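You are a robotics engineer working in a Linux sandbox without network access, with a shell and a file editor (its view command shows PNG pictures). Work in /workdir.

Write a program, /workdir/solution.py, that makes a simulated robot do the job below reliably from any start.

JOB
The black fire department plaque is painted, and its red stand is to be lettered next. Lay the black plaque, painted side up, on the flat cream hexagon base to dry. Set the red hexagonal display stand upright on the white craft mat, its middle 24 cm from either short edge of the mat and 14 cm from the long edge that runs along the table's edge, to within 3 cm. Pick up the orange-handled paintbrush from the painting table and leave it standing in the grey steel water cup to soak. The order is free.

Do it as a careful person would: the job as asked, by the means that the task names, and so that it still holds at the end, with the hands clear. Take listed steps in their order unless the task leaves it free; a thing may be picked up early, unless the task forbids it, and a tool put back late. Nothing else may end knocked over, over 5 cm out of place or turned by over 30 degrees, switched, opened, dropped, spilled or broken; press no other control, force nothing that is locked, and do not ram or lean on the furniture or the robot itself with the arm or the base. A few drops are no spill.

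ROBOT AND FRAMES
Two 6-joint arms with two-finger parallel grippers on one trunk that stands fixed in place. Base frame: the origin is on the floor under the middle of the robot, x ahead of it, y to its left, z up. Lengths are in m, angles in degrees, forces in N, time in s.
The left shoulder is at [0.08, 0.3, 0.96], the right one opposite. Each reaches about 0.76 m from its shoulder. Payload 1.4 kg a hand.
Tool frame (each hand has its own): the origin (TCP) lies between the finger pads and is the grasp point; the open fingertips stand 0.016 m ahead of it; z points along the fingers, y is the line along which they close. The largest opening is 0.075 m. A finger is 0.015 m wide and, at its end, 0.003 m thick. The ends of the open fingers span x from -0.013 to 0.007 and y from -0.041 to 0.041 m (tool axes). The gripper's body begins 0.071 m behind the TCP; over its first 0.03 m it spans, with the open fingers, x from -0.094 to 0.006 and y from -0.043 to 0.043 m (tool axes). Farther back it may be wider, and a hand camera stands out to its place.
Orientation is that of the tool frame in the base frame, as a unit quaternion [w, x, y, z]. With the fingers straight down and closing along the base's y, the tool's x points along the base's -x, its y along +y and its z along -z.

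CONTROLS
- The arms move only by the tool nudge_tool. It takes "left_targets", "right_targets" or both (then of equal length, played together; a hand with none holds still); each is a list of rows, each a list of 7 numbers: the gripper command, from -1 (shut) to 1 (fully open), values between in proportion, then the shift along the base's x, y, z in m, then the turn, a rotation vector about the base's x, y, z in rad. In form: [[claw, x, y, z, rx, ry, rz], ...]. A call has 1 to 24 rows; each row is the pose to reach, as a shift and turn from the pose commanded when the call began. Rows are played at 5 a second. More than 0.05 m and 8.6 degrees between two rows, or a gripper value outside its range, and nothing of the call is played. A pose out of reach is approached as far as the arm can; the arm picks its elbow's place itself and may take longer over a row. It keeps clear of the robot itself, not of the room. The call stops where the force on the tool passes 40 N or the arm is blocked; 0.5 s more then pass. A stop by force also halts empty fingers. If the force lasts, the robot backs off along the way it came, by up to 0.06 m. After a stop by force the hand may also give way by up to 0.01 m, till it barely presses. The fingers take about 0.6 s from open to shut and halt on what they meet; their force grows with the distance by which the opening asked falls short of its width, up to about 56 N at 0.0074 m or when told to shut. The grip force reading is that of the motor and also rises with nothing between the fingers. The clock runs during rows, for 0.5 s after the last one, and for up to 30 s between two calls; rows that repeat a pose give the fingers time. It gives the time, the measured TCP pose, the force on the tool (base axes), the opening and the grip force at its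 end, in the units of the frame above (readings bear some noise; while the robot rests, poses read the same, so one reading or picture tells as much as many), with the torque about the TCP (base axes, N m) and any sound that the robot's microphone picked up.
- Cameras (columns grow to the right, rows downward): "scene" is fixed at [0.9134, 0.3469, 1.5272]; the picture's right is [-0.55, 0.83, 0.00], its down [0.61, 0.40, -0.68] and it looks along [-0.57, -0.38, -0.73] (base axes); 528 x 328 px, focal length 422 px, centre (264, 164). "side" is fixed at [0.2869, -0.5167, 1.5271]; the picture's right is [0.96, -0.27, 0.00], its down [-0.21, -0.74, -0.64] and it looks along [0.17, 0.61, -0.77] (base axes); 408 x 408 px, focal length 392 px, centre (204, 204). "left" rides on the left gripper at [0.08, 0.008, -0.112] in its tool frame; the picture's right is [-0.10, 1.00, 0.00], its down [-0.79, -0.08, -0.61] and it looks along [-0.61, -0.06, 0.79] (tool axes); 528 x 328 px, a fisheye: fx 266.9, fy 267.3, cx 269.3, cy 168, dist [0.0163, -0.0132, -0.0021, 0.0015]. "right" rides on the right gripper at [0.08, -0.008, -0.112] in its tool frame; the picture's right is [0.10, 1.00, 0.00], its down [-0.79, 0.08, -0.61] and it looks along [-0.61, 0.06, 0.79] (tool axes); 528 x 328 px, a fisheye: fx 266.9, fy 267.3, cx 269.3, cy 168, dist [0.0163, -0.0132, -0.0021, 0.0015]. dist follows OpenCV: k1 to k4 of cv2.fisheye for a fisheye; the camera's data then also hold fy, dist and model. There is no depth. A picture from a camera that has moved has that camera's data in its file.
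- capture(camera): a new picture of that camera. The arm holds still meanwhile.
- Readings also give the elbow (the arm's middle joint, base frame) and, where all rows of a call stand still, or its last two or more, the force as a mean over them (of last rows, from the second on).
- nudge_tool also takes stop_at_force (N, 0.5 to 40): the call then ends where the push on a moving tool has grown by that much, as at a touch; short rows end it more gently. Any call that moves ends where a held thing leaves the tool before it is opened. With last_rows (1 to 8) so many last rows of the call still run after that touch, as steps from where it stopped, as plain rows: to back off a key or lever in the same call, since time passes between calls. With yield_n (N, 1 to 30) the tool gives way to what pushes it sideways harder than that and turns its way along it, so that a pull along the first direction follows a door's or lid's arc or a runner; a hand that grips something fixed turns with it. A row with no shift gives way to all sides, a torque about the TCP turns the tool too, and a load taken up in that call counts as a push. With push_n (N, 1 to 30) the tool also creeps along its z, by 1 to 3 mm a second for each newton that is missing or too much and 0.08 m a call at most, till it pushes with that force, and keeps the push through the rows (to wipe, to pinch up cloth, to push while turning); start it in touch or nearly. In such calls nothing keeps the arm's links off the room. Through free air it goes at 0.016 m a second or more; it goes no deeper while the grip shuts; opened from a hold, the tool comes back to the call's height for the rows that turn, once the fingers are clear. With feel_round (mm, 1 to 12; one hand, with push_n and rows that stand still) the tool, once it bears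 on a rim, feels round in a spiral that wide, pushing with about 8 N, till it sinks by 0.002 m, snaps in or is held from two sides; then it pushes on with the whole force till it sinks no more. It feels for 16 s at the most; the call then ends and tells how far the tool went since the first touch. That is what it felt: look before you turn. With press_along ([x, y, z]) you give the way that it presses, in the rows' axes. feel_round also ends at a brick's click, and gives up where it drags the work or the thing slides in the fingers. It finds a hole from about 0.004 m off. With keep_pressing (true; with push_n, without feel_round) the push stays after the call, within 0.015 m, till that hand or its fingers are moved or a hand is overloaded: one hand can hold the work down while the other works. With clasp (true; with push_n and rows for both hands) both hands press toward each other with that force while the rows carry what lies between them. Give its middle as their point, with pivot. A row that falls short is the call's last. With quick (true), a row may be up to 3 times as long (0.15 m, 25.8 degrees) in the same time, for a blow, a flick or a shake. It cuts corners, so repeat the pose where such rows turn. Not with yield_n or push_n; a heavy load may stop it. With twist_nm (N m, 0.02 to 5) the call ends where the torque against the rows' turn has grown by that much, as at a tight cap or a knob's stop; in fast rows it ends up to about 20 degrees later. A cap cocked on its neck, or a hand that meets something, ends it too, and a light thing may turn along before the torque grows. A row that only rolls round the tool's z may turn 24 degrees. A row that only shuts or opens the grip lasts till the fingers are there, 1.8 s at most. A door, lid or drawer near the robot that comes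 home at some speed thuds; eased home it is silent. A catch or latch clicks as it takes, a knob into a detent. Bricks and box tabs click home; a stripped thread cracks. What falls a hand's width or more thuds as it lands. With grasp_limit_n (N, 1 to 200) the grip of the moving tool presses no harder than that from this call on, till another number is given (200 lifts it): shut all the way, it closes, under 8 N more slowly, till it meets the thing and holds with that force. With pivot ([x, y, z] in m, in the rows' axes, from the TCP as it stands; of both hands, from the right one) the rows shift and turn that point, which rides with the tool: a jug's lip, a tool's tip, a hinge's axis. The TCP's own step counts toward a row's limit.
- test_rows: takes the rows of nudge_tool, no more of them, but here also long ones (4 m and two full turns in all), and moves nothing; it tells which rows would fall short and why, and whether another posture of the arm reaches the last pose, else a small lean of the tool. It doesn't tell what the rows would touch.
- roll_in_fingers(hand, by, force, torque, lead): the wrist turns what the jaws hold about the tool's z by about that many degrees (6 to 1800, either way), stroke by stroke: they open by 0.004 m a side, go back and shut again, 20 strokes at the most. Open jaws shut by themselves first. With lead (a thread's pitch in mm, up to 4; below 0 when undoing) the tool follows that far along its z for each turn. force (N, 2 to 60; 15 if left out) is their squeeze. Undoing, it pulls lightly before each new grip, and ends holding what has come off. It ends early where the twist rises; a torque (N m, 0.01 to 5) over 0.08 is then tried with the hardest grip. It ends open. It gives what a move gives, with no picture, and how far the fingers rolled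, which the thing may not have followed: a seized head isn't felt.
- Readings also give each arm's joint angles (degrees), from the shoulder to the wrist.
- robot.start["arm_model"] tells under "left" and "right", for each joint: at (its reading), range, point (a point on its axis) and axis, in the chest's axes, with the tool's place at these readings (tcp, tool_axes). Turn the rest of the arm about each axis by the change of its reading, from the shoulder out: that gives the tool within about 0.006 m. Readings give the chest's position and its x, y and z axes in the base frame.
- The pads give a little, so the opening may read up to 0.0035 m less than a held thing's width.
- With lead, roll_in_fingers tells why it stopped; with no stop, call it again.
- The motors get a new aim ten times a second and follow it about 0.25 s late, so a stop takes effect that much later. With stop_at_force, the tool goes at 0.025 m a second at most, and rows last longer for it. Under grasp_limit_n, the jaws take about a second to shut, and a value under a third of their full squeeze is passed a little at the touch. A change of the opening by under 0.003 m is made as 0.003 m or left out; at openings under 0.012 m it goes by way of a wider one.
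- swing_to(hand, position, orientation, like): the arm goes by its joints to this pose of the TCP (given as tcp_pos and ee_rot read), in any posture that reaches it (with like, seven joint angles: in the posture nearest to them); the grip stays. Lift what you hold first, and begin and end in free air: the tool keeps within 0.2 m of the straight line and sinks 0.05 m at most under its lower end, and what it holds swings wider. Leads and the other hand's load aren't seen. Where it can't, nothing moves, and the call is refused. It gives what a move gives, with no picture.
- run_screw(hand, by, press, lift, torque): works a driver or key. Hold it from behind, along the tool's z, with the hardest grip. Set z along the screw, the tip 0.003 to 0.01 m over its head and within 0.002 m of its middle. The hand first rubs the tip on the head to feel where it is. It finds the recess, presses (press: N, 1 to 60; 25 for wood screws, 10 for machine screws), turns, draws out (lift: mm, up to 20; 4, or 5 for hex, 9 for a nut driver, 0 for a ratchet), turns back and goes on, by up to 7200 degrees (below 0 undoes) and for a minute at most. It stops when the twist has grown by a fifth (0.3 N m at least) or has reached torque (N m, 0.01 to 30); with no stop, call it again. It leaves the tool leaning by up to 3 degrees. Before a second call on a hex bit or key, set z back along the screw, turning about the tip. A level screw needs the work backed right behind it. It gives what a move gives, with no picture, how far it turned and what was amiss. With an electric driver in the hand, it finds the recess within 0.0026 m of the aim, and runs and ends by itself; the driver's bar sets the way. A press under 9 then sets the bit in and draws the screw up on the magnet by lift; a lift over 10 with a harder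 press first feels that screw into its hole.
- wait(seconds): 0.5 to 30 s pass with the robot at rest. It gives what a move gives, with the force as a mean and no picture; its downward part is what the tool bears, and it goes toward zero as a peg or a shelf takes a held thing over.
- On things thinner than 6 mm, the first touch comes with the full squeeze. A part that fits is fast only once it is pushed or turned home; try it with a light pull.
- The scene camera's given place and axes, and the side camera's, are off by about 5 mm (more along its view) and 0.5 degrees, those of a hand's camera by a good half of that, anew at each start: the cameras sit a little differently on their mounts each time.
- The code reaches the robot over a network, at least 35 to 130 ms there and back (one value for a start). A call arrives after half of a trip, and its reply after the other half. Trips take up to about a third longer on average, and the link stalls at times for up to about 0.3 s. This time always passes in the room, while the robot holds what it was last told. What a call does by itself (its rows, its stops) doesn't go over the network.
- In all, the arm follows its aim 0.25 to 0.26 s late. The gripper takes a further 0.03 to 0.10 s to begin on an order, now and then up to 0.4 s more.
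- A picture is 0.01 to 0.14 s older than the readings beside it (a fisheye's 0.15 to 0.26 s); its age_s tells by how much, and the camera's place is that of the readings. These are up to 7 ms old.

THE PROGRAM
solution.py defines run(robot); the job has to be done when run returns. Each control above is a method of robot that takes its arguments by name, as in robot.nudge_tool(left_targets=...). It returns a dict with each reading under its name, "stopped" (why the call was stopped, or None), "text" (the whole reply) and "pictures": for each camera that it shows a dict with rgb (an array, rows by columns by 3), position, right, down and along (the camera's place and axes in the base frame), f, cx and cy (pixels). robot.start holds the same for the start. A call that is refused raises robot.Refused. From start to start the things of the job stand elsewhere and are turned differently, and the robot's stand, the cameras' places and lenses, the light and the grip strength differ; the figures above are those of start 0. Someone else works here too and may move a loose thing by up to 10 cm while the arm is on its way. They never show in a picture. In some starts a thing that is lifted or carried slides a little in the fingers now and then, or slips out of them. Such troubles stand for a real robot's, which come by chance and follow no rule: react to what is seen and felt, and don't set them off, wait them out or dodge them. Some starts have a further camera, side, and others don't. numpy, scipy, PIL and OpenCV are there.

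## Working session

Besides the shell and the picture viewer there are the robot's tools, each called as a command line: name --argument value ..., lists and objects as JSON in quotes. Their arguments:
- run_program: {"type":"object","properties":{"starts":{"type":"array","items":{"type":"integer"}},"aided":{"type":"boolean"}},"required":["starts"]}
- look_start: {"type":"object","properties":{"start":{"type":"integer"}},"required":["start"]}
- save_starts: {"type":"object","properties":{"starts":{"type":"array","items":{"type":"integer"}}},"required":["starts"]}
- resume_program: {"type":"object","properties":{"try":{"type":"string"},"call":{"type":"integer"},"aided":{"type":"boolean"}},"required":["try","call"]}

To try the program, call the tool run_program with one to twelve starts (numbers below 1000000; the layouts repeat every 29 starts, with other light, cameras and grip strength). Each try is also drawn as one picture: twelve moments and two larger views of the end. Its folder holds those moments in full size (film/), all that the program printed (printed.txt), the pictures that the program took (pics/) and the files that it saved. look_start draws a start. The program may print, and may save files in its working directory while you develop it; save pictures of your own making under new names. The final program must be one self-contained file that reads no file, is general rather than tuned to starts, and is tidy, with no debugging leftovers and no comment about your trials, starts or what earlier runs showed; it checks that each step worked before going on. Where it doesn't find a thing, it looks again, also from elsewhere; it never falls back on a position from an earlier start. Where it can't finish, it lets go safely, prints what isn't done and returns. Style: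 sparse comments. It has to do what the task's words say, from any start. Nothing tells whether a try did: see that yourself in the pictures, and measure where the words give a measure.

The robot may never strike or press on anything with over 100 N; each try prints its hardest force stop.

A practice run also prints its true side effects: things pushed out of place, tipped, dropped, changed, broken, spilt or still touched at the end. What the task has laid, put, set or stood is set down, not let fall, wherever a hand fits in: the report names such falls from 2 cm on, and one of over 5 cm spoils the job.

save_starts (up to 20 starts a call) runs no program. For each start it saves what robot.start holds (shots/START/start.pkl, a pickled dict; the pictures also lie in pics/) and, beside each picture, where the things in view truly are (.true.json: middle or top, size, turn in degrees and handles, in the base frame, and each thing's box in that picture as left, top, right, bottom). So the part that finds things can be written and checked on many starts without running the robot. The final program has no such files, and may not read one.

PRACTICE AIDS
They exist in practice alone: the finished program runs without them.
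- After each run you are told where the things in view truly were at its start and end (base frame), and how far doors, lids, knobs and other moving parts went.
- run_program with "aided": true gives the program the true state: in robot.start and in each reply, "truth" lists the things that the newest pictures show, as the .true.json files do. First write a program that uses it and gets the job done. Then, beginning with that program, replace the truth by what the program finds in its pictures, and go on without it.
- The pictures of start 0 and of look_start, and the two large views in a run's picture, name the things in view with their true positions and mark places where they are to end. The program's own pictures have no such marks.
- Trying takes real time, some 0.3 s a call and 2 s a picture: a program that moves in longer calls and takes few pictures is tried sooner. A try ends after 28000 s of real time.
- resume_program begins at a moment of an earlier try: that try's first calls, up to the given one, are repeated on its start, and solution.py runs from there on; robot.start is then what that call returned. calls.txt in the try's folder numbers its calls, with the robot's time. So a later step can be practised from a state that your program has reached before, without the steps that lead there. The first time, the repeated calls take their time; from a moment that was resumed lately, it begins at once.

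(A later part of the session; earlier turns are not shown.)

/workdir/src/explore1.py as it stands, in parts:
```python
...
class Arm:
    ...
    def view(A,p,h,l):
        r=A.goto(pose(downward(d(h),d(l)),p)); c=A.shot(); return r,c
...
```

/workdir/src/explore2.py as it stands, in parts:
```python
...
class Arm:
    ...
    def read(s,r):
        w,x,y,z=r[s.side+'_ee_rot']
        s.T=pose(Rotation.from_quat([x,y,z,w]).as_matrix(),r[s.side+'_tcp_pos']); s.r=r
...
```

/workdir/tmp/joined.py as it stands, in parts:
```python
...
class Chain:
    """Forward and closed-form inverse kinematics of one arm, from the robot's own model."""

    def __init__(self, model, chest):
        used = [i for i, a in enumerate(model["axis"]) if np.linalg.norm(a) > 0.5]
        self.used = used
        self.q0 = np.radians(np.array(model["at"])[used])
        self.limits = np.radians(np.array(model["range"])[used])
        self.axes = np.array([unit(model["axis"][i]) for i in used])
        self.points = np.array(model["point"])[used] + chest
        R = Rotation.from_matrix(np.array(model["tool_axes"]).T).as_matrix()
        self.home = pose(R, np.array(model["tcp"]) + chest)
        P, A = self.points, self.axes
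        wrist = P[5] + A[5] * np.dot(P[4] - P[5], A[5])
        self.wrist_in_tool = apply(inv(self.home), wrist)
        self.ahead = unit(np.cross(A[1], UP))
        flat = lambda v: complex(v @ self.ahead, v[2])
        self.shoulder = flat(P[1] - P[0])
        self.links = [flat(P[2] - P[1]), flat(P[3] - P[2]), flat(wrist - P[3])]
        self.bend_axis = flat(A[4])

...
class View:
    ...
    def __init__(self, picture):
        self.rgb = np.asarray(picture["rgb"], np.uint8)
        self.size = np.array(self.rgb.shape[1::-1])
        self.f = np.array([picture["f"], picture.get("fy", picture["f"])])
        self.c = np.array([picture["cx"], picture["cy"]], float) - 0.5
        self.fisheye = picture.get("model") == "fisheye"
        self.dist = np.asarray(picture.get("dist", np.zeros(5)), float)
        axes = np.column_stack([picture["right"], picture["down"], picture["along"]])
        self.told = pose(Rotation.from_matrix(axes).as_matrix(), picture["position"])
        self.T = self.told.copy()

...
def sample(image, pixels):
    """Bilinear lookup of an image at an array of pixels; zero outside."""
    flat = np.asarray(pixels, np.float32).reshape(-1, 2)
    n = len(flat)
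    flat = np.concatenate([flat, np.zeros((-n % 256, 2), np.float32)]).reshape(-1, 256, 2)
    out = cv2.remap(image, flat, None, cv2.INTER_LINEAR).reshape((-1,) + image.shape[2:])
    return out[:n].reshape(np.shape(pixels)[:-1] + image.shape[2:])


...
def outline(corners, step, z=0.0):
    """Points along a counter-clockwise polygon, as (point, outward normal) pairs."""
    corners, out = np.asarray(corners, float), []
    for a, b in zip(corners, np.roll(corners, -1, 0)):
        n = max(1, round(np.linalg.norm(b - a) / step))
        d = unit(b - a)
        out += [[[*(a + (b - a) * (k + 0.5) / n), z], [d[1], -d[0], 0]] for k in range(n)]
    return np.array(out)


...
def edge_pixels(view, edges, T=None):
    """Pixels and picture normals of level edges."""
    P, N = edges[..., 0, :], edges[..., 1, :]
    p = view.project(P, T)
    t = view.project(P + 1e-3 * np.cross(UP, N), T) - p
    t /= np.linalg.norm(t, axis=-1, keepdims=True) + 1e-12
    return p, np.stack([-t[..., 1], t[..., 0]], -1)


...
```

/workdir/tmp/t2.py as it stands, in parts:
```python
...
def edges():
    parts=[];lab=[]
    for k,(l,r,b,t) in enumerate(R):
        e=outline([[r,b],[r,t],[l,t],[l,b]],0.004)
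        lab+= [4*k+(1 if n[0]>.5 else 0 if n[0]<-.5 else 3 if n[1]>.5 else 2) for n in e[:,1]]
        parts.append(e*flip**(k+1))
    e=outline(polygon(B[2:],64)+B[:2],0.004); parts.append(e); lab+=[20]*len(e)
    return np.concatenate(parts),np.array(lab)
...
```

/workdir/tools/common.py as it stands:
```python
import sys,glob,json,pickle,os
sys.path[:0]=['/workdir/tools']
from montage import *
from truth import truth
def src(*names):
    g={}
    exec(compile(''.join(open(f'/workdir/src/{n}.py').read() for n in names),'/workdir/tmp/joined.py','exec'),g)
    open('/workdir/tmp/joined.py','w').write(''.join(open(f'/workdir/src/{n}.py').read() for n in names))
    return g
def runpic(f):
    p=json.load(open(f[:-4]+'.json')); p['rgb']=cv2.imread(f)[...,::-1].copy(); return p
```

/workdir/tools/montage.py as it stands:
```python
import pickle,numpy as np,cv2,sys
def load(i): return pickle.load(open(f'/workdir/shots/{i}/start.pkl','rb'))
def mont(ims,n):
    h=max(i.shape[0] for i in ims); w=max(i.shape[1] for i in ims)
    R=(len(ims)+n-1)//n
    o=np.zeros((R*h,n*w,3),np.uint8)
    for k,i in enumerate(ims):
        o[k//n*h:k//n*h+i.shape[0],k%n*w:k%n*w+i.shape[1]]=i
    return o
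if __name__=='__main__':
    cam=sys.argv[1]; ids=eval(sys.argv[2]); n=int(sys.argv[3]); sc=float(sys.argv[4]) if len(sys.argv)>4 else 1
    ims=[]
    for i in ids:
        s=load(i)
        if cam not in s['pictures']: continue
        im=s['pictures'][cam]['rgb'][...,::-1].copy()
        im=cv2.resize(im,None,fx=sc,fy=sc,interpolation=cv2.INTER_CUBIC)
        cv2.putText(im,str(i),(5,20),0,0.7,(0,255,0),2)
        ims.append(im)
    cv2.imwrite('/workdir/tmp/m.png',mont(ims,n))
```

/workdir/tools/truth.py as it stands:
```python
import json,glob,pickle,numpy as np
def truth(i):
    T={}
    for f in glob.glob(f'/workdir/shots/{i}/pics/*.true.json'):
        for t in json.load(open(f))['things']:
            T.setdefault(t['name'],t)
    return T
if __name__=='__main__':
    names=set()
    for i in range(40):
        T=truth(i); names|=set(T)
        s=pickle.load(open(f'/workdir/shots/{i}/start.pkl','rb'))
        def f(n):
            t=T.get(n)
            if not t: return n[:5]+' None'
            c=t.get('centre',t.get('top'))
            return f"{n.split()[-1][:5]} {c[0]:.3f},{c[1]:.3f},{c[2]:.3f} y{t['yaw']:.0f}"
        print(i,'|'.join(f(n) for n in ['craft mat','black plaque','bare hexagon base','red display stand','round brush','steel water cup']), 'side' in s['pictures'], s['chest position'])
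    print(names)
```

```bash
cd /workdir && mkdir -p old && cp src/*.py old/ && cat > src/kin.py <<'E'
"""Lay the plaque on the hexagon base, set the stand on the mat and stand the brush in the cup.

Everything is measured in the frame of the craft mat: origin at its middle, x along its long
edges, y away from the table's edge, z up. The mat's print also calibrates cameras and arms.
"""
import cv2
import numpy as np
from scipy.spatial.transform import Rotation

UP = np.array([0.0, 0.0, 1.0])
DEG = np.pi / 180


# ---------------------------------------------------------------- geometry

def length(v):
    return np.linalg.norm(v, axis=-1)


def unit(v):
    v = np.asarray(v, float)
    return v / (length(v)[..., None] + 1e-12)


def along(amount, axis):
    return np.asarray(amount, float)[..., None] * np.asarray(axis, float)


def level(angle):
    return along(np.cos(angle), [1, 0, 0]) + along(np.sin(angle), [0, 1, 0])


def wrap(angle, period=2 * np.pi):
    return (angle + period / 2) % period - period / 2


def rot(vector):
    vector = np.asarray(vector, float)
    angle = length(vector)[..., None, None]
    K = np.cross(np.eye(3), unit(vector)[..., None, :])
    return np.eye(3) + np.sin(angle) * K + (1 - np.cos(angle)) * K @ K


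def rotvec(R):
    return Rotation.from_matrix(R.reshape(-1, 3, 3)).as_rotvec().reshape(R.shape[:-1])


def back(R):
    return np.swapaxes(R, -1, -2)


def turned(R, v):
    return (R @ np.asarray(v, float)[..., None])[..., 0]


def pose(R, p):
    T = np.zeros(np.broadcast_shapes(np.shape(R)[:-2], np.shape(p)[:-1]) + (4, 4))
    T[..., :3, :3], T[..., :3, 3], T[..., 3, 3] = R, p, 1
    return T


def flat_pose(place, z=0.0):
    """The pose of something that stands level at place = (x, y, turn)."""
    place = np.asarray(place, float)
    return pose(rot(along(place[..., 2], UP)), place * [1, 1, 0] + UP * z)


def inv(T):
    R = back(T[..., :3, :3])
    return pose(R, -turned(R, T[..., :3, 3]))


def apply(T, points):
    """All of the points (n, 3) under each of the poses."""
    return np.asarray(points, float) @ back(T[..., :3, :3]) + T[..., None, :3, 3]


def shifted(T, shift):
    return pose(T[..., :3, :3], T[..., :3, 3] + shift)


def nudged(T, step):
    return pose(rot(step[..., 3:]) @ T[..., :3, :3], T[..., :3, 3] + step[..., :3])


def step_between(A, B):
    """Shift and rotation vector that take pose A to pose B."""
    turn = rotvec(B[..., :3, :3] @ back(A[..., :3, :3]))
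    return np.concatenate([B[..., :3, 3] - A[..., :3, 3], turn], -1)


def downward(heading, lean):
    """Tool axes with the fingers down and leaning toward heading, the way the camera faces."""
    return rot(along(heading, UP)) @ rot(along(lean, [0, -1, 0])) @ np.diag([-1.0, 1.0, -1.0])


def grid(*axes):
    return [a.ravel() for a in np.meshgrid(*axes, indexing="ij")]


def rectangle(a, b):
    return np.array([[a, -b], [a, b], [-a, b], [-a, -b]]) / 2


def polygon(radius, n):
    return level(np.arange(n) * 2 * np.pi / n)[:, :2] * radius


def outline(corners, step, z=0.0):
    """Points along a counter-clockwise polygon, as (point, outward normal) pairs."""
    out = []
    for a, b in zip(corners, np.roll(corners, -1, 0)):
        n, d = max(1, round(length(b - a) / step)), unit(b - a)
        out += [[[*(a + (b - a) * (k + 0.5) / n), z], [d[1], -d[0], 0]] for k in range(n)]
    return np.array(out)


class Chain:
    """Forward and closed-form inverse kinematics of one arm, from the robot's own model."""

    def __init__(self, model, chest):
        used = length(np.array(model["axis"])) > 0.5
        self.q0 = np.radians(model["at"])[used]
        self.limits = np.radians(model["range"])[used]
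        self.axes = A = unit(np.array(model["axis"])[used])
        self.points = P = np.array(model["point"])[used] + chest
        axes = Rotation.from_matrix(np.array(model["tool_axes"]).T).as_matrix()
        self.home = pose(axes, np.array(model["tcp"]) + chest)
        wrist = P[5] + A[5] * np.dot(P[4] - P[5], A[5])
        self.wrist_in_tool = apply(inv(self.home), [wrist])[0]
        self.ahead = unit(np.cross(A[1], UP))
        self.links = self.in_plane(np.diff([*P[:4], wrist], axis=0))

    def in_plane(self, v):
        return v @ self.ahead + 1j * v[..., 2]

    def frames(self, q):
        T, out = np.eye(4), []
        for k, (axis, point) in enumerate(zip(self.axes, self.points)):
            R = rot(along(q[..., k] - self.q0[k], axis))
            T = T @ pose(R, point - R @ point)
            out.append(T)
        return out

    def forward(self, q):
        return self.frames(q)[-1] @ self.home

    def inverse(self, T):
        """Joint angles with the elbow up; a pose that is too far gives a stretched elbow."""
        A, (shoulder, upper, fore, last) = self.axes, self.links
        w = T[..., :3, :3] @ self.wrist_in_tool + T[..., :3, 3] - self.points[0]
        swing = np.arctan2(w[..., 1], w[..., 0]) - np.arctan2(self.ahead[1], self.ahead[0])
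        unswing = rot(along(-swing, UP))
        turn = unswing @ T[..., :3, :3] @ self.home[:3, :3].T
        bend_axis = np.cross(A[1], turn @ A[5]) * np.sign(np.cross(A[1], A[5]) @ A[4])
        pitch = np.angle(self.in_plane(bend_axis) / self.in_plane(A[4]))
        goal = self.in_plane(turned(unswing, w)) - shoulder - last * np.exp(1j * pitch)
        cosine = (abs(goal) ** 2 + abs(upper) ** 2 - abs(fore) ** 2) / (2 * abs(goal) * abs(upper))
        elbow = abs(upper) * np.exp(1j * (np.angle(goal) + np.arccos(np.clip(cosine, -1, 1))))
        a, b = np.angle(elbow / upper), np.angle((goal - elbow) / fore)
        rest = rot(along(pitch, A[1])) @ turn
        bend = np.arctan2(np.cross(A[5], rest @ A[5]) @ A[4], rest @ A[5] @ A[5])
        side = turned(rot(along(-bend, A[4])), rest @ A[4])
        roll = np.arctan2(np.cross(A[4], side) @ A[5], side @ A[4])
        q = self.q0 + np.stack([swing * A[0][2], -a, a - b, b - pitch, bend, roll], -1)
        middle = self.limits.mean(1)
        return middle + wrap(q - middle)

    def slack(self, q):
        """Least distance (rad) of any joint from its limit or from a singular posture."""
        low, high = self.limits.T.copy()
        low[2] = self.q0[2] + np.angle(self.links[2] / self.links[1]) + 12 * DEG
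        low[4], high[4] = low[4] + 10 * DEG, high[4] - 10 * DEG
        return np.minimum(q - low, high - q).min(-1)
E
cat > src/cam.py <<'E'


# ---------------------------------------------------------------- pictures

def sample(image, pixels):
    """Bilinear lookup of an image at an array of pixels; zero outside."""
    flat = np.asarray(pixels, np.float32).reshape(-1, 2)
    n = len(flat)
    flat = np.concatenate([flat, np.zeros((1024 - n % 1024, 2), np.float32)]).reshape(-1, 1024, 2)
    out = cv2.remap(image, flat, None, cv2.INTER_LINEAR).reshape((-1,) + image.shape[2:])
    return out[:n].reshape(np.shape(pixels)[:-1] + image.shape[2:])


def blur(image, sigma):
    return cv2.GaussianBlur(image, (0, 0), sigma)


def gradient(image):
    return np.stack([cv2.Sobel(image, cv2.CV_32F, 1, 0), cv2.Sobel(image, cv2.CV_32F, 0, 1)], -1) / 8


def softened(slope, floor):
    """Slopes scaled so that every clear edge counts about the same."""
    return slope / (length(slope)[..., None] + np.float32(floor))


class View:
    """A picture with its lens and the camera's pose T."""

    def __init__(self, picture):
        self.rgb = np.asarray(picture["rgb"], np.float32)
        self.f = np.array([picture["f"], picture.get("fy", picture["f"])])
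        self.c = np.array([picture["cx"], picture["cy"]], float) - 0.5
        self.dist = np.asarray(picture["dist"], float) if picture.get("model") == "fisheye" else None
        axes = np.column_stack([picture["right"], picture["down"], picture["along"]])
        self.told = pose(Rotation.from_matrix(axes).as_matrix(), np.asarray(picture["position"], float))
        self.T = self.told
        self.free = np.ones(self.rgb.shape[:2], np.float32)
        red = np.log(self.rgb[..., 0] + 25)
        self.fine, self.coarse = gradient(blur(red, 0.8)), gradient(blur(red, 1.5))

    @property
    def eye(self):
        return self.T[:3, 3]

    def bent(self, angle):
        a2, k = angle * angle, self.dist
        return angle * (1 + a2 * (k[0] + a2 * (k[1] + a2 * (k[2] + a2 * k[3]))))

    def project(self, points, T=None):
        T = self.T if T is None else T
        p = (np.asarray(points, float) - T[..., None, :3, 3]) @ T[..., :3, :3]
        if self.dist is None:
            scale = 1 / np.maximum(p[..., 2], 1e-3)
        else:
            r = np.hypot(p[..., 0], p[..., 1]) + 1e-12
            scale = self.bent(np.minimum(np.arctan2(r, p[..., 2]), 1.6)) / r
        return np.clip(p[..., :2] * scale[..., None] * self.f + self.c, -9000, 9000)

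    def rays(self, pixels):
        xy = (np.asarray(pixels, float) - self.c) / self.f
        angle = r = length(xy)[..., None] + 1e-12
        if self.dist is None:
            angle = np.arctan(r)
        else:
            for _ in range(6):
                angle = angle + r - self.bent(angle)
        return np.concatenate([xy / r * np.sin(angle), np.cos(angle)], -1) @ self.T[:3, :3].T

    def edge_pixels(self, points, normals, T=None):
        """Pixels and picture normals of level edges."""
        p = self.project(points, T)
        t = unit(self.project(points + 1e-3 * np.cross(UP, normals), T) - p)
        return p, np.stack([-t[..., 1], t[..., 0]], -1)


class Plan:
    """A raster over a level rectangle, to look at pictures from straight above."""

    def __init__(self, low, high, cell):
        self.cell = cell
        self.xy = np.stack(np.meshgrid(*(np.arange(a, b, cell) for a, b in zip(low, high))), -1)

    def points(self, z):
        return np.dstack([self.xy, np.full(self.xy.shape[:2], z)])

    def gather(self, image, points, normals=None):
        """For a shape set on each cell, the mean of the image at its points (or along its normals)."""
        at = points[:, :2] / self.cell
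        half = int(np.abs(at).max()) + 2
        weights = np.ones((len(at), 1)) if normals is None else normals[:, :2]
        kernel = np.zeros((2 * half + 1, 2 * half + 1, weights.shape[1]), np.float32)
        np.add.at(kernel, tuple((np.round(at).astype(int) + half).T[::-1]), weights / len(at))
        image = np.atleast_3d(image).astype(np.float32)
        return sum(cv2.filter2D(image[..., k], -1, kernel[..., k], borderType=cv2.BORDER_CONSTANT)
                   for k in range(kernel.shape[2]))

    def peaks(self, scores, turns, count, apart):
        """The best few places (x, y, turn) of a stack of score maps, one map for each turn."""
        best, which, found = np.max(scores, 0), np.argmax(scores, 0), []
        for _ in range(count):
            at = np.unravel_index(best.argmax(), best.shape)
            found.append(np.array([*self.xy[at], turns[which[at]]]))
            best[length(self.xy - self.xy[at]) < apart] = -np.inf
        return found
E
cat > src/mat.py <<'E'


# ---------------------------------------------------------------- the mat

TABLE_HEIGHTS = [0.76, 0.70, 0.82, 0.64, 0.88]
MAT_SIZE = (0.471, 0.329)
MAT_FRAMES = [0.2021, 0.1529, 0.1008, 0.0516]
BADGE_MIDDLE, BADGE_RADII = np.array([0.1625, 0.0004]), np.array([0.0363, 0.0467])


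def mat_edges(step):
    """The mat's border and print as points and normals that face the brighter side."""
    flip = np.array([[1.0], [-1.0]])
    parts = [outline(rectangle(*MAT_SIZE), step) * flip]
    parts += [outline(rectangle(s, s), step) * flip ** k for k, s in enumerate(MAT_FRAMES)]
    parts.append(outline(polygon(BADGE_RADII, round(0.26 / step)) + BADGE_MIDDLE, step))
    return np.concatenate(parts).transpose(1, 0, 2)


MAT_EDGES, MAT_EDGES_FEW = mat_edges(0.005), mat_edges(0.015)


def nearest_edges(slope, p, n, reach, floor):
    """Offset along each normal to the likeliest rising edge, and how clear that edge is (0 to 1)."""
    step = max(0.5, reach / 12)
    s = np.arange(-reach - step, reach + 1.01 * step, step)
    g = sample(slope, p[:, None] + s[:, None] * n[:, None])
    rise = (g * n[:, None]).sum(-1)
    rise = np.where(rise > 0.8 * length(g), rise, 0)
    a, b, c = rise[:, :-2], rise[:, 1:-1], rise[:, 2:]
    clear = np.where((b >= a) & (b > c), b / (b + floor), 0)
    k = (clear * np.exp(-0.7 * (s[1:-1] / reach) ** 2)).argmax(1)
    a, b, c, clear = (x[np.arange(len(p)), k] for x in (a, b, c, clear))
    return s[k + 1] + np.clip(0.5 * (a - c) / np.minimum(a - 2 * b + c, -1e-9), -1, 1) * step, clear


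def fit_camera(view, T, prior, belief, reaches):
    """Refine a camera pose on the mat's edges; gives pose, matched edge points and information."""
    points, normals = MAT_EDGES
    for reach in reaches:
        p, n = view.edge_pixels(points, normals, T)
        off, clear = nearest_edges(view.coarse if reach > 4 else view.fine, p, n, reach, 0.012)
        clear = clear * sample(view.free, p)
        J = ((view.project(points, nudged(T, np.eye(6) * 1e-4)) - p) * n).sum(-1).T / 1e-4
        pull, step, scale = belief @ step_between(T, prior), np.zeros(6), max(0.6, reach / 3)
        for _ in range(4):
            w = (clear / (1 + ((off - J @ step) / scale) ** 2) / (2 * scale)) ** 2
            information = J.T @ (J * w[:, None])
            step = np.linalg.solve(information + belief, J.T @ (w * off) + pull)
        T = nudged(T, step)
    return T, (clear * np.exp(-0.5 * ((off - J @ step) / 0.8) ** 2)).sum(), information


def belief_of(shift, turn):
    return np.diag([shift ** -2] * 3 + [turn ** -2] * 3)


def search_camera(view, guess):
    """Fit a camera whose pose is known only to several degrees."""
    slope = blur(softened(view.fine, 0.02) * view.free[..., None], 3)
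    a = np.arange(-10, 10.1, 1.25) * DEG
    tried = nudged(guess, np.pad(np.column_stack(grid(a, a, a[::2])), ((0, 0), (3, 0))))
    normals = view.edge_pixels(*MAT_EDGES_FEW, guess)[1]
    scores = (sample(slope, view.project(MAT_EDGES_FEW[0], tried)) * normals).sum((1, 2))
    fits = [fit_camera(view, T, guess, belief_of(0.03, 0.1), [9, 7, 5, 3, 2, 2])
            for T in tried[np.argsort(-scores)[:10]]]
    return max(fits, key=lambda fit: fit[1])


def find_mat(view, z):
    """The mat's pose in the base frame from one fixed camera, and the matched edge points."""
    plan = Plan((-0.2, -0.8), (1.2, 0.8), 0.005)
    slope = softened(gradient(sample(blur(np.log(view.rgb[..., 0] + 25), 0.8), view.project(plan.points(z), view.told))), 0.04)
    slope, turns = blur(slope, 1.0), np.arange(0, 360, 3) * DEG
    scores = [plan.gather(slope, *(MAT_EDGES @ rot(UP * turn).T)) for turn in turns]
    fits = []
    for place in plan.peaks(scores, turns, 3, 0.03):
        for flip in (0, np.pi):
            guess = inv(flat_pose(place + [0, 0, flip], z)) @ view.told
            fits.append(fit_camera(view, guess, guess, belief_of(0.03, 1 * DEG), [5, 4, 3, 2, 2]))
    T, matched, _ = max(fits, key=lambda fit: fit[1])
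    mat = view.told @ inv(T)
    return pose(rot(UP * np.arctan2(mat[1, 0], mat[0, 0])), mat[:3, 3]), T, matched
E
cat >> tools/common.py <<'E'
def true_mat(t,g):
    return g['flat_pose']([*t['top'][:2],np.radians(t['yaw'])],t['top'][2])@g['pose'](np.eye(3),[0.002,0.0195,0])
E
cat > tmp/t.py <<'E'
import sys,time; sys.path.insert(0,'tools')
from common import *
G=src('kin','cam','mat'); globals().update(G)
np.set_printoptions(precision=1,suppress=True,linewidth=200)
s=load(0); c=Chain(s['arm_model']['right'],np.array(s['chest position']))
q=c.q0+np.random.uniform(-1,1,(1000,6))*np.radians([40,25,40,25,50,100]); t0=time.time(); print(np.percentile(np.abs(c.inverse(c.forward(q))-q).max(1),[50,90,99])*57,time.time()-t0)
E=[];fx={}
for i in range(40):
    s=load(i); M=true_mat(truth(i)['craft mat'],G); o=[]
    for cam in ['scene','side']:
        v=View(s['pictures'][cam]); t0=time.time(); m,T,n=find_mat(v,0.76); d=step_between(np.eye(4),inv(M)@m)*[1e3,1e3,1e3,57,57,57]; E.append(d)
        fx[i,cam]=T
        o.append(f'{cam} {n:.0f} {d[[0,1,2,5]]}')
    print(i,*o,round(time.time()-t0,1))
print(np.mean(E,0),np.std(E,0)); pickle.dump(fx,open('tmp/fixed.pkl','wb'))
E
python3 tmp/t.py
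```

```text
[0. 0. 0.] 0.004400968551635742
0 scene 469 [10.4  4.9  4.7 -0. ] side 376 [ 2.2  2.2  6.7 -0. ] 1.1
1 scene 553 [-5.5  6.8  6.9 -0.3] side 513 [-10.6   0.6  14.   -0.2] 1.0
2 scene 564 [ 7.  -0.3  8.8 -0.2] side 505 [-5.4  3.1  4.   0. ] 1.0
3 scene 430 [-4.5 -5.7  2.7  0.1] side 496 [-4.4 -3.2  5.3  0.1] 1.1
4 scene 482 [-1.   3.7 12.   0. ] side 488 [1.5 6.9 4.4 0.2] 1.1
5 scene 541 [-7.7 -4.2  2.4 -0.2] side 491 [2.6 0.3 3.  0.2] 1.0
6 scene 479 [-4.1 12.4  0.6  0.2] side 307 [-4.2  5.9 11.6  0.2] 1.0
7 scene 378 [-11.7   7.1   3.3  -0.1] side 375 [ 5.3  7.  12.4  0.2] 1.0
8 scene 516 [-5.4 -5.1 -6.1 -0.6] side 482 [-1.7  5.3 -1.2 -0. ] 1.0
9 scene 541 [-9.2 -3.7  8.   0.5] side 551 [ 0.7  1.8  5.1 -0.1] 1.0
10 scene 480 [ 5.6 -4.5 18.2  0.2] side 412 [ 6.2  1.8  2.2 -0.2] 1.0
11 scene 531 [-0.8  1.3  3.6 -0.3] side 513 [-0.1 -2.7  3.5 -0.1] 1.0
12 scene 576 [ 0.9 -3.3 -3.4  0.1] side 515 [-3.1  3.7 12.4 -0.1] 1.0
13 scene 504 [-9.3  2.9 -0.2 -0.6] side 464 [3.  1.9 5.7 0.2] 1.0
14 scene 436 [-7.2 13.   2.8 -0.3] side 413 [-1.8 -4.4  0.1 -0.1] 1.0
15 scene 542 [-1.1 10.2 10.8 -0. ] side 474 [-1.6  6.5  7.1  0. ] 1.0
16 scene 481 [-0.4  4.7  2.7  0. ] side 327 [-4.6  6.1  7.4  0.1] 1.0
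17 scene 507 [0.1 0.9 3.1 0.2] side 525 [ 2.7  2.1  3.1 -0.1] 1.0
18 scene 512 [ 2.9 -1.4 -3.2  0.1] side 434 [-10.3  15.4   2.1  -0.2] 1.0
19 scene 524 [ 5.6 -3.8 12.   0. ] side 466 [0.3 1.  1.  0.3] 1.0
20 scene 504 [6.8 2.5 6.6 0.6] side 444 [1.6 5.1 0.  0.2] 1.1
21 scene 515 [ 2.3 -2.2 -1.5  0.1] side 539 [-4.2  4.8  3.   0.1] 1.0
22 scene 489 [-5.1  7.2 10.9  0.2] side 376 [10.9  1.1 -3.3  0.1] 1.0
23 scene 523 [ 2.2  4.3 13.3 -0. ] side 497 [ 4.4  2.8  4.6 -0. ] 1.0
24 scene 477 [-7.7 11.8  4.5 -0.4] side 432 [-4.   6.3 10.6 -0.1] 1.0
25 scene 547 [-12.3  -0.8   7.4  -0.1] side 509 [ 4.1 -3.3  5.5  0. ] 1.0
26 scene 534 [-7.5  8.6  0.2 -0. ] side 458 [-3.7  3.4  5.4  0.1] 1.0
27 scene 470 [-15.2  11.8  -0.8  -0.3] side 394 [ 3.   5.  14.3  0.1] 1.0
28 scene 547 [-6.  -1.9 -7.2  0.2] side 533 [-6.1 -1.6  5.3 -0.3] 1.1
29 scene 541 [ 3.9  4.9 -6.1 -0.3] side 481 [ 5.3  5.7 -0.1  0.3] 1.1
30 scene 522 [ 7.5 -2.   4.2  0.4] side 552 [3.8 2.8 4.8 0. ] 1.0
31 scene 509 [-1.  -4.9 -2.4  0.1] side 498 [0.7 3.2 2.2 0.1] 1.0
32 scene 409 [-3.   3.6 -1.6  0.3] side 492 [ 0.7 -1.1  0.6 -0.1] 1.0
33 scene 486 [ 6.5 10.4  7.4  0.2] side 449 [ 2.4  0.  11.5 -0.3] 1.0
34 scene 535 [0.3 9.1 4.6 0.1] side 508 [ 0.6  3.   1.7 -0.1] 1.0
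35 scene 493 [-10.7  12.8  11.1  -0.5] side 526 [-3.8  0.4  6.4 -0.3] 1.0
36 scene 496 [-3.6  5.1  4.7 -0.1] side 325 [ 6.  -4.4  6.9  0.1] 1.0
37 scene 501 [-15.2   9.8  -2.5  -0.5] side 471 [-6.4 -1.2  5.4 -0.1] 1.0
38 scene 476 [ 9.2 -1.2 -0.7  0.3] side 478 [-9.9  5.1  5.5 -0.2] 1.0
39 scene 548 [-5.4  0.3 11.   0.2] side 518 [-5.1  3.2 -0.9 -0.1] 1.0
[-1.4  2.8  4.4  0.   0.  -0. ] [5.9 4.9 5.1 0.  0.  0.2]
```

```bash
cd /workdir && ls src tools && cat > src/arm.py <<'E'


# ---------------------------------------------------------------- room for the hand

OPEN = 0.075
FINGER_END = np.array([[-0.006, 0.0, 0.016], [0.005, 0.0, 0.016]])
BEAM = ([-0.15, -0.46, -0.17], [0.16, 0.46, -0.10])

# Boxes that the hand stays out of: whatever stands beside the mat, bottles behind it, the wall.
KEEP_OUT = np.array([[[0.212, -0.06, -1], [0.6, 1, 0.065]], [[-1, -0.165, -1], [-0.235, 1, 0.065]],
                     [[-1, 0.180, -1], [0.6, 1, 0.095]], [[-1, 0.198, -1], [0.6, 1, 0.155]],
                     [[0.6, -2, -1], [2, 2, 2]]])


def hand_balls(opening):
    """Balls (x, y, z, radius) that fill the fingers, the gripper's body and its camera."""
    o = opening / 2
    finger = [[0, o + 0.002, 0.010, 0.005], [-0.004, o + 0.003, -0.005, 0.008],
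              [-0.006, o + 0.005, -0.025, 0.011], [-0.022, o + 0.005, -0.030, 0.011],
              [-0.008, o + 0.008, -0.055, 0.014], [-0.035, o + 0.008, -0.055, 0.014],
              [-0.060, o + 0.008, -0.065, 0.014], [-0.080, o + 0.008, -0.075, 0.014]]
    rail = [[x, y, -0.087, 0.017] for x in (-0.012, -0.044, -0.078) for y in (-0.034, 0, 0.034)]
    rest = [[-0.044, 0, -0.125, 0.034], [-0.044, 0, -0.166, 0.036], [0.085, 0, -0.117, 0.021],
            [0.05, 0, -0.117, 0.008], [0.015, 0, -0.117, 0.008]]
    return np.array(finger + list(np.array(finger) * [1, -1, 1, 1]) + rail + rest)


def box_gap(points, low, high):
    d = np.maximum(np.asarray(low) - points, points - np.asarray(high))
    return length(np.maximum(d, 0)) + np.minimum(d.max(-1), 0)


def post_gap(points, post):
    """Distance to an upright cylinder (x, y, radius, height)."""
    d = np.stack([length(points[..., :2] - post[:2]) - post[2], points[..., 2] - post[3]], -1)
    return length(np.maximum(d, 0)) + np.minimum(d.max(-1), 0)


def short_of(value, wanted):
    return np.maximum(0, 1 - value / wanted) ** 2


class Trouble(Exception):
    """A step did not work out."""


class Arm:
    """One arm, moved in the mat's frame. Each picture of the mat refines its calibration."""

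    # Joint offsets, the mat's shift and turn, the camera's shift and turn on its mount.
    SPREAD = np.r_[np.array([0.3, 0.4, 0.4, 4, 4, 4]) * DEG, [0.015] * 3, 0.7 * DEG, [0.002] * 3, [0.25 * DEG] * 3]

    def __init__(self, robot, side, mat):
        self.robot, self.side, self.mat = robot, side, mat
        self.chest = np.array(robot.start["chest position"])
        self.chain = Chain(robot.start["arm_model"][side], self.chest)
        self.note(robot.start)
        self.aim, self.gap, self.load = self.reading, OPEN, np.zeros((0, 4))
        pictures = robot.start["pictures"]
        self.mount = inv(self.reading) @ View(pictures.get(side) or self.capture()).told
        self.errors, self.fixes = np.zeros(len(self.SPREAD)), []

    def note(self, reply):
        w, x, y, z = reply[self.side + "_ee_rot"]
        self.reading = pose(Rotation.from_quat([x, y, z, w]).as_matrix(), np.array(reply[self.side + "_tcp_pos"]))
        self.opening = reply[self.side + "_opening"]

    def capture(self):
        return self.robot.capture(camera=self.side)["pictures"][self.side]

    def mat_pose(self, errors):
        return pose(rot(along(errors[..., 9], UP)) @ self.mat[:3, :3], self.mat[:3, 3] + errors[..., 6:9])

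    def tool_at(self, q, errors=None):
        errors = self.errors if errors is None else errors
        return inv(self.mat_pose(errors)) @ self.chain.forward(q + errors[..., :6])

    def camera_at(self, q, errors):
        return self.tool_at(q, errors) @ nudged(self.mount, errors[..., 10:])

    def joints_for(self, T):
        return self.chain.inverse(self.mat_pose(self.errors) @ T) - self.errors[:6]

    @property
    def tool(self):
        return self.tool_at(self.chain.inverse(self.reading))

    @property
    def shoulder(self):
        return apply(inv(self.mat), self.chain.points[:1])[0]

    def bearing(self, point):
        d = point[:2] - self.shoulder[:2]
        return np.arctan2(d[1], d[0])

    def calibrate(self):
        q, seen, information = (np.array(a) for a in zip(*self.fixes))
        weights = []
        for age, known in enumerate(information[::-1]):
            wander = np.linalg.inv(belief_of(0.0005, 0.12 * DEG)) * min(1 + 2 * age, 8)
            cover = np.linalg.inv(known + belief_of(0.1, 0.5)) + wander
            weights.insert(0, np.linalg.cholesky(np.linalg.inv(cover)).T)
        n = len(self.SPREAD)
        for _ in range(4):
            tried = (self.errors + np.vstack([np.zeros(n), np.diag(self.SPREAD) * 0.01]))[:, None]
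            r = turned(np.array(weights), step_between(seen, self.camera_at(q, tried)))
            r = (r / np.sqrt(1 + (length(r[0]) / 5) ** 2)[:, None]).reshape(n + 1, -1)
            J = (r[1:] - r[0]).T / 0.01
            step = np.linalg.solve(J.T @ J + np.eye(n), J.T @ r[0] + self.errors / self.SPREAD)
            self.errors = self.errors - step * self.SPREAD

    def look(self):
        """A picture from the hand's camera, placed by the mat's print where that shows."""
        view = View(self.capture())
        q = self.chain.inverse(view.told @ inv(self.mount))
        guess = self.camera_at(q, self.errors)
        view.free = self.unhidden(view)
        fit = fit_camera(view, guess, guess, belief_of(0.004, 1 * DEG), [7, 5, 3, 2, 2])
        in_sight = sample(view.free, view.project(MAT_EDGES[0], guess)).sum()
        if len(self.fixes) < 2 or fit[1] < 0.3 * in_sight:
            fit = max(fit, search_camera(view, guess), key=lambda f: f[1])
        in_sight = sample(view.free, view.project(MAT_EDGES[0], fit[0])).sum()
        view.placed = fit[1] > max(70, 0.3 * in_sight)
        if view.placed:
            self.fixes.append((q, fit[0], fit[2]))
            self.calibrate()
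        view.T = self.camera_at(q, self.errors)
        DBG('look', self, view, q, guess, fit, in_sight)
        return view

    def unhidden(self, view):
        """One where the picture shows the room, zero where it shows the gripper."""
        o, free = self.opening / 2, np.ones(view.free.shape, np.float32)
        finger = np.array([[0.006, o, 0.016], [-0.006, o, 0.016], [0.006, o + 0.004, 0.016],
                           [-0.094, o, -0.071], [0.006, o + 0.026, -0.066], [0.006, o, -0.1]])
        rail = np.array([[x, y, z] for x in (-0.09, 0.006) for y in (-0.05, 0.05) for z in (-0.069, -0.11)])
        for part in (finger, finger * [1, -1, 1], rail):
            pixels = view.project(np.vstack([part, (part[:, None] + part).reshape(-1, 3) / 2]), self.mount)
            cv2.fillConvexPoly(free, cv2.convexHull(pixels.astype(np.int32)), 0)
        return cv2.erode(free, np.ones((11, 11), np.uint8))

    def room(self, T, posts, gap=None, load=None):
        """Joint slack (rad) and clearance (m) of the arm at each of the tool poses T."""
        balls = np.vstack([hand_balls(self.gap if gap is None else gap), self.load if load is None else load])
        q = self.joints_for(T)
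        joint = self.chain.frames(q + self.errors[:6])[3] @ np.r_[self.chain.points[3], 1]
        joint = turned(inv(self.mat_pose(self.errors)), joint)[..., None, :3]
        points = np.concatenate([apply(T, balls[:, :3]), joint, (joint + apply(T, balls[-len(self.load) - 1:][:0, :3]).sum(-2)[..., None, :])], -2)
        return q, points
E
python3 - <<'E'
s=open('/workdir/src/arm.py').read()
s=s[:s.index('    def room(self')]
s+='''    def room(self, T, posts, gap=None, load=None):
        """Joint slack (rad) and clearance (m) of the arm at each of the tool poses T."""
        hand = hand_balls(self.gap if gap is None else gap)
        load = self.load if load is None else load
        q = self.joints_for(T)
        forearm = inv(self.mat_pose(self.errors)) @ self.chain.frames(q + self.errors[:6])[3]
        motors = apply(forearm, self.chain.points[3:5])
        points = np.concatenate([apply(T, hand[:, :3]), motors, apply(T, load[:, :3])], -2)
        gaps = [box_gap(points, *box) for box in KEEP_OUT] + [post_gap(points, np.array(p)) for p in posts]
        gaps.append(box_gap(points @ self.mat[:3, :3].T + self.mat[:3, 3] - self.chest, *BEAM) - 0.01)
        bulky = np.r_[hand[:, 2] < -0.05, True, True, np.zeros(len(load), bool)]
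        gaps.append(np.where(bulky, points[..., 2] - 0.005, 1))
        return self.chain.slack(q), (np.min(gaps, 0) - np.r_[hand[:, 3], 0.045, 0.045, load[:, 3]]).min(-1)

    def strain(self, T, posts, gap=None, load=None):
        """A cost for each pose: zero where there is ample room, infinite out of reach."""
        cost = np.full(T.shape[:-2], np.inf)
        near = self.chain.slack(self.joints_for(T)) > 3 * DEG
        if near.any():
            slack, clear = self.room(T[near], posts, gap, load)
            cost[near] = 2 * short_of(slack, 16 * DEG) + 2 * short_of(clear, 0.025)
        return cost

    def send(self, aims, **options):
        claw = float(np.clip(2 * self.gap / OPEN - 1, -1, 1))
        for k in range(0, len(aims), 24):
            part = aims[k:k + 24]
            rows = [[claw, *map(float, step)] for step in step_between(self.aim, part)]
            reply = self.robot.nudge_tool(**{self.side + "_targets": rows}, **options)
            self.note(reply)
            self.aim = part[-1]
            off = step_between(self.aim, self.reading)
            DBG('send', self, reply, off, len(rows))
            if reply["stopped"] or length(off[:3]) > 0.03 or length(off[3:]) > 6 * DEG:
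                self.aim = self.reading
                raise Trouble(f"the {self.side} arm was stopped: {reply['stopped'] or 'it fell short'}")

    def follow(self, path, pace):
        """Play a dense path of tool poses, starting from the present aim, at `pace` metres a row."""
        aims = self.chain.forward(self.joints_for(path))
        lead = step_between(aims[0], self.aim) * np.linspace(1, 0, len(aims))[:, None]
        aims = nudged(aims, lead)
        steps = step_between(aims[:-1], aims[1:])
        way = np.r_[0, np.cumsum(np.maximum(length(steps[:, :3]), 0.27 * length(steps[:, 3:])))]
        rows = int(way[-1] / pace) + 2
        eased = np.linspace(0, 1, rows + 1)[1:]
        at = np.interp((eased - np.sin(2 * np.pi * eased) * 0.06) * way[-1], way, np.arange(len(way)))
        k = np.minimum(at.astype(int), len(steps) - 1)
        aims = nudged(aims[k], steps[k] * (at - k)[:, None])
        self.send(np.concatenate([aims, aims[-1:]]))

    def slide(self, goal, pace=0.012):
        """A straight move by what the readings still lack to the goal, so that any lag carries over."""
        step = step_between(self.reading, self.chain.forward(self.joints_for(goal)))
        rows = int(max(length(step[:3]), 0.27 * length(step[3:])) / pace) + 1
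        share = np.r_[np.arange(1, rows + 1) / rows, 1]
        self.send(nudged(self.aim, step * share[:, None]))

    def settle(self, goal, within=0.0015):
        for _ in range(4):
            off = step_between(self.tool, goal)
            if length(off[:2]) < within and abs(off[2]) < 2 * within and length(off[3:]) < 500 * DEG * within:
                return
            self.slide(goal)

    def set_jaws(self, gap, force=None):
        self.gap = gap
        self.send(np.array([self.aim] * 3), **({"grasp_limit_n": force} if force else {}))

    def touch_down(self, goal, early=0.006, late=0.012):
        """Lower the tool until it bears on something near the goal; gives its height over the goal."""
        self.slide(shifted(goal, UP * early), 0.008)
        lacking = 0
        for _ in range(12):
            height = self.tool[2, 3] - goal[2, 3]
            if height < -late:
                break
            self.slide(shifted(goal, UP * (height - 0.003)), 0.004)
            sunk = height - (self.tool[2, 3] - goal[2, 3])
            lacking = lacking + 0.003 - sunk if sunk < 0.0015 else 0
            if lacking > 0.004:
                break
        return self.tool[2, 3] - goal[2, 3]

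    def routes(self, start, goal, upright):
        """Candidate paths: straight or by the joints, each with ever higher arches."""
        t = np.linspace(0, 1, 41)
        step = step_between(start, goal)
        paths = [nudged(start, step * t[:, None])]
        if upright:
            other = step * [1, 1, 1, 0, 0, 0] + np.r_[0, 0, 0, 0, 0, step[5] - 2 * np.pi * np.sign(step[5])]
            other = nudged(start, other * t[:, None])
            paths.append(nudged(other, step_between(other[-1], goal) * t[:, None]))
        else:
            a, b = self.joints_for(start), self.joints_for(goal)
            paths.insert(0, self.tool_at(a + (b - a) * t[:, None]))
        for rise in (0, 0.03, 0.06, 0.10, 0.15):
            for path in paths:
                yield rise, shifted(path, along(rise * np.sin(np.pi * t) ** 2, UP))
                if rise:
                    slow = path[np.round(np.clip((t - 0.2) / 0.6, 0, 1) * 40).astype(int)]
                    yield rise * 1.2, shifted(slow, along(rise * np.clip(5 * np.minimum(t, 1 - t), 0, 1), UP))

    def route(self, start, goal, posts, upright=False, gap=None, load=None):
        """The best path between two poses, and its cost."""
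        best = None, np.inf
        for rise, path in self.routes(start, goal, upright):
            q = self.joints_for(path)
            if self.chain.slack(q[3:]).min() < 0 or np.abs(np.diff(q, axis=0)).max() > 25 * DEG:
                continue
            clear = self.room(path, posts, gap, load)[1]
            wanted = np.minimum(0.03, np.minimum(clear[0] + np.arange(41) * 0.002, clear[-1] + np.arange(41)[::-1] * 0.002))
            cost = (np.maximum(0, wanted - clear).max() / 0.015) ** 2 + 3 * rise
            if cost < best[1]:
                best = path, cost
            if cost < 3 * rise + 0.05:
                break
        return best

    def travel(self, goal, posts, upright=False, pace=0.028):
        path, cost = self.route(self.tool, goal, posts, upright)
        DBG('travel', self, goal, cost)
        if cost > 6:
            raise Trouble(f"no clear way for the {self.side} arm")
        self.follow(path, pace)

    def viewpoint(self, target, posts, heading=None, distance=0.28):
        """A roomy pose from which the hand's camera sees the target above the fingers."""
        facing = self.bearing(target) if heading is None else heading
        turn, lean, far, above = grid(np.arange(-90, 91, 15) * DEG, np.arange(0, 41, 10) * DEG,
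                                      [1, 1.15, 1.3, 1.5], np.array([20, 14, 8]) * DEG)
        R = downward(facing + turn, lean)
        sight = turned(self.mount[:3, :3], np.column_stack([0 * above, -np.sin(above), np.cos(above)]))
        T = pose(R, target - turned(R, self.mount[:3, 3] + sight * (distance * far)[:, None]))
        cost = self.strain(T, posts) + 0.8 * turn ** 2 + lean + (far - 1) - above + short_of(T[:, 2, 3], 0.06)
        if not np.isfinite(cost.min()):
            raise Trouble(f"the {self.side} hand cannot get a view")
        return T[cost.argmin()]
'''
open('/workdir/src/arm.py','w').write(s)
E
```

```text
src:
cam.py
explore1.py
explore2.py
kin.py
mat.py

tools:
common.py
montage.py
truth.py
```

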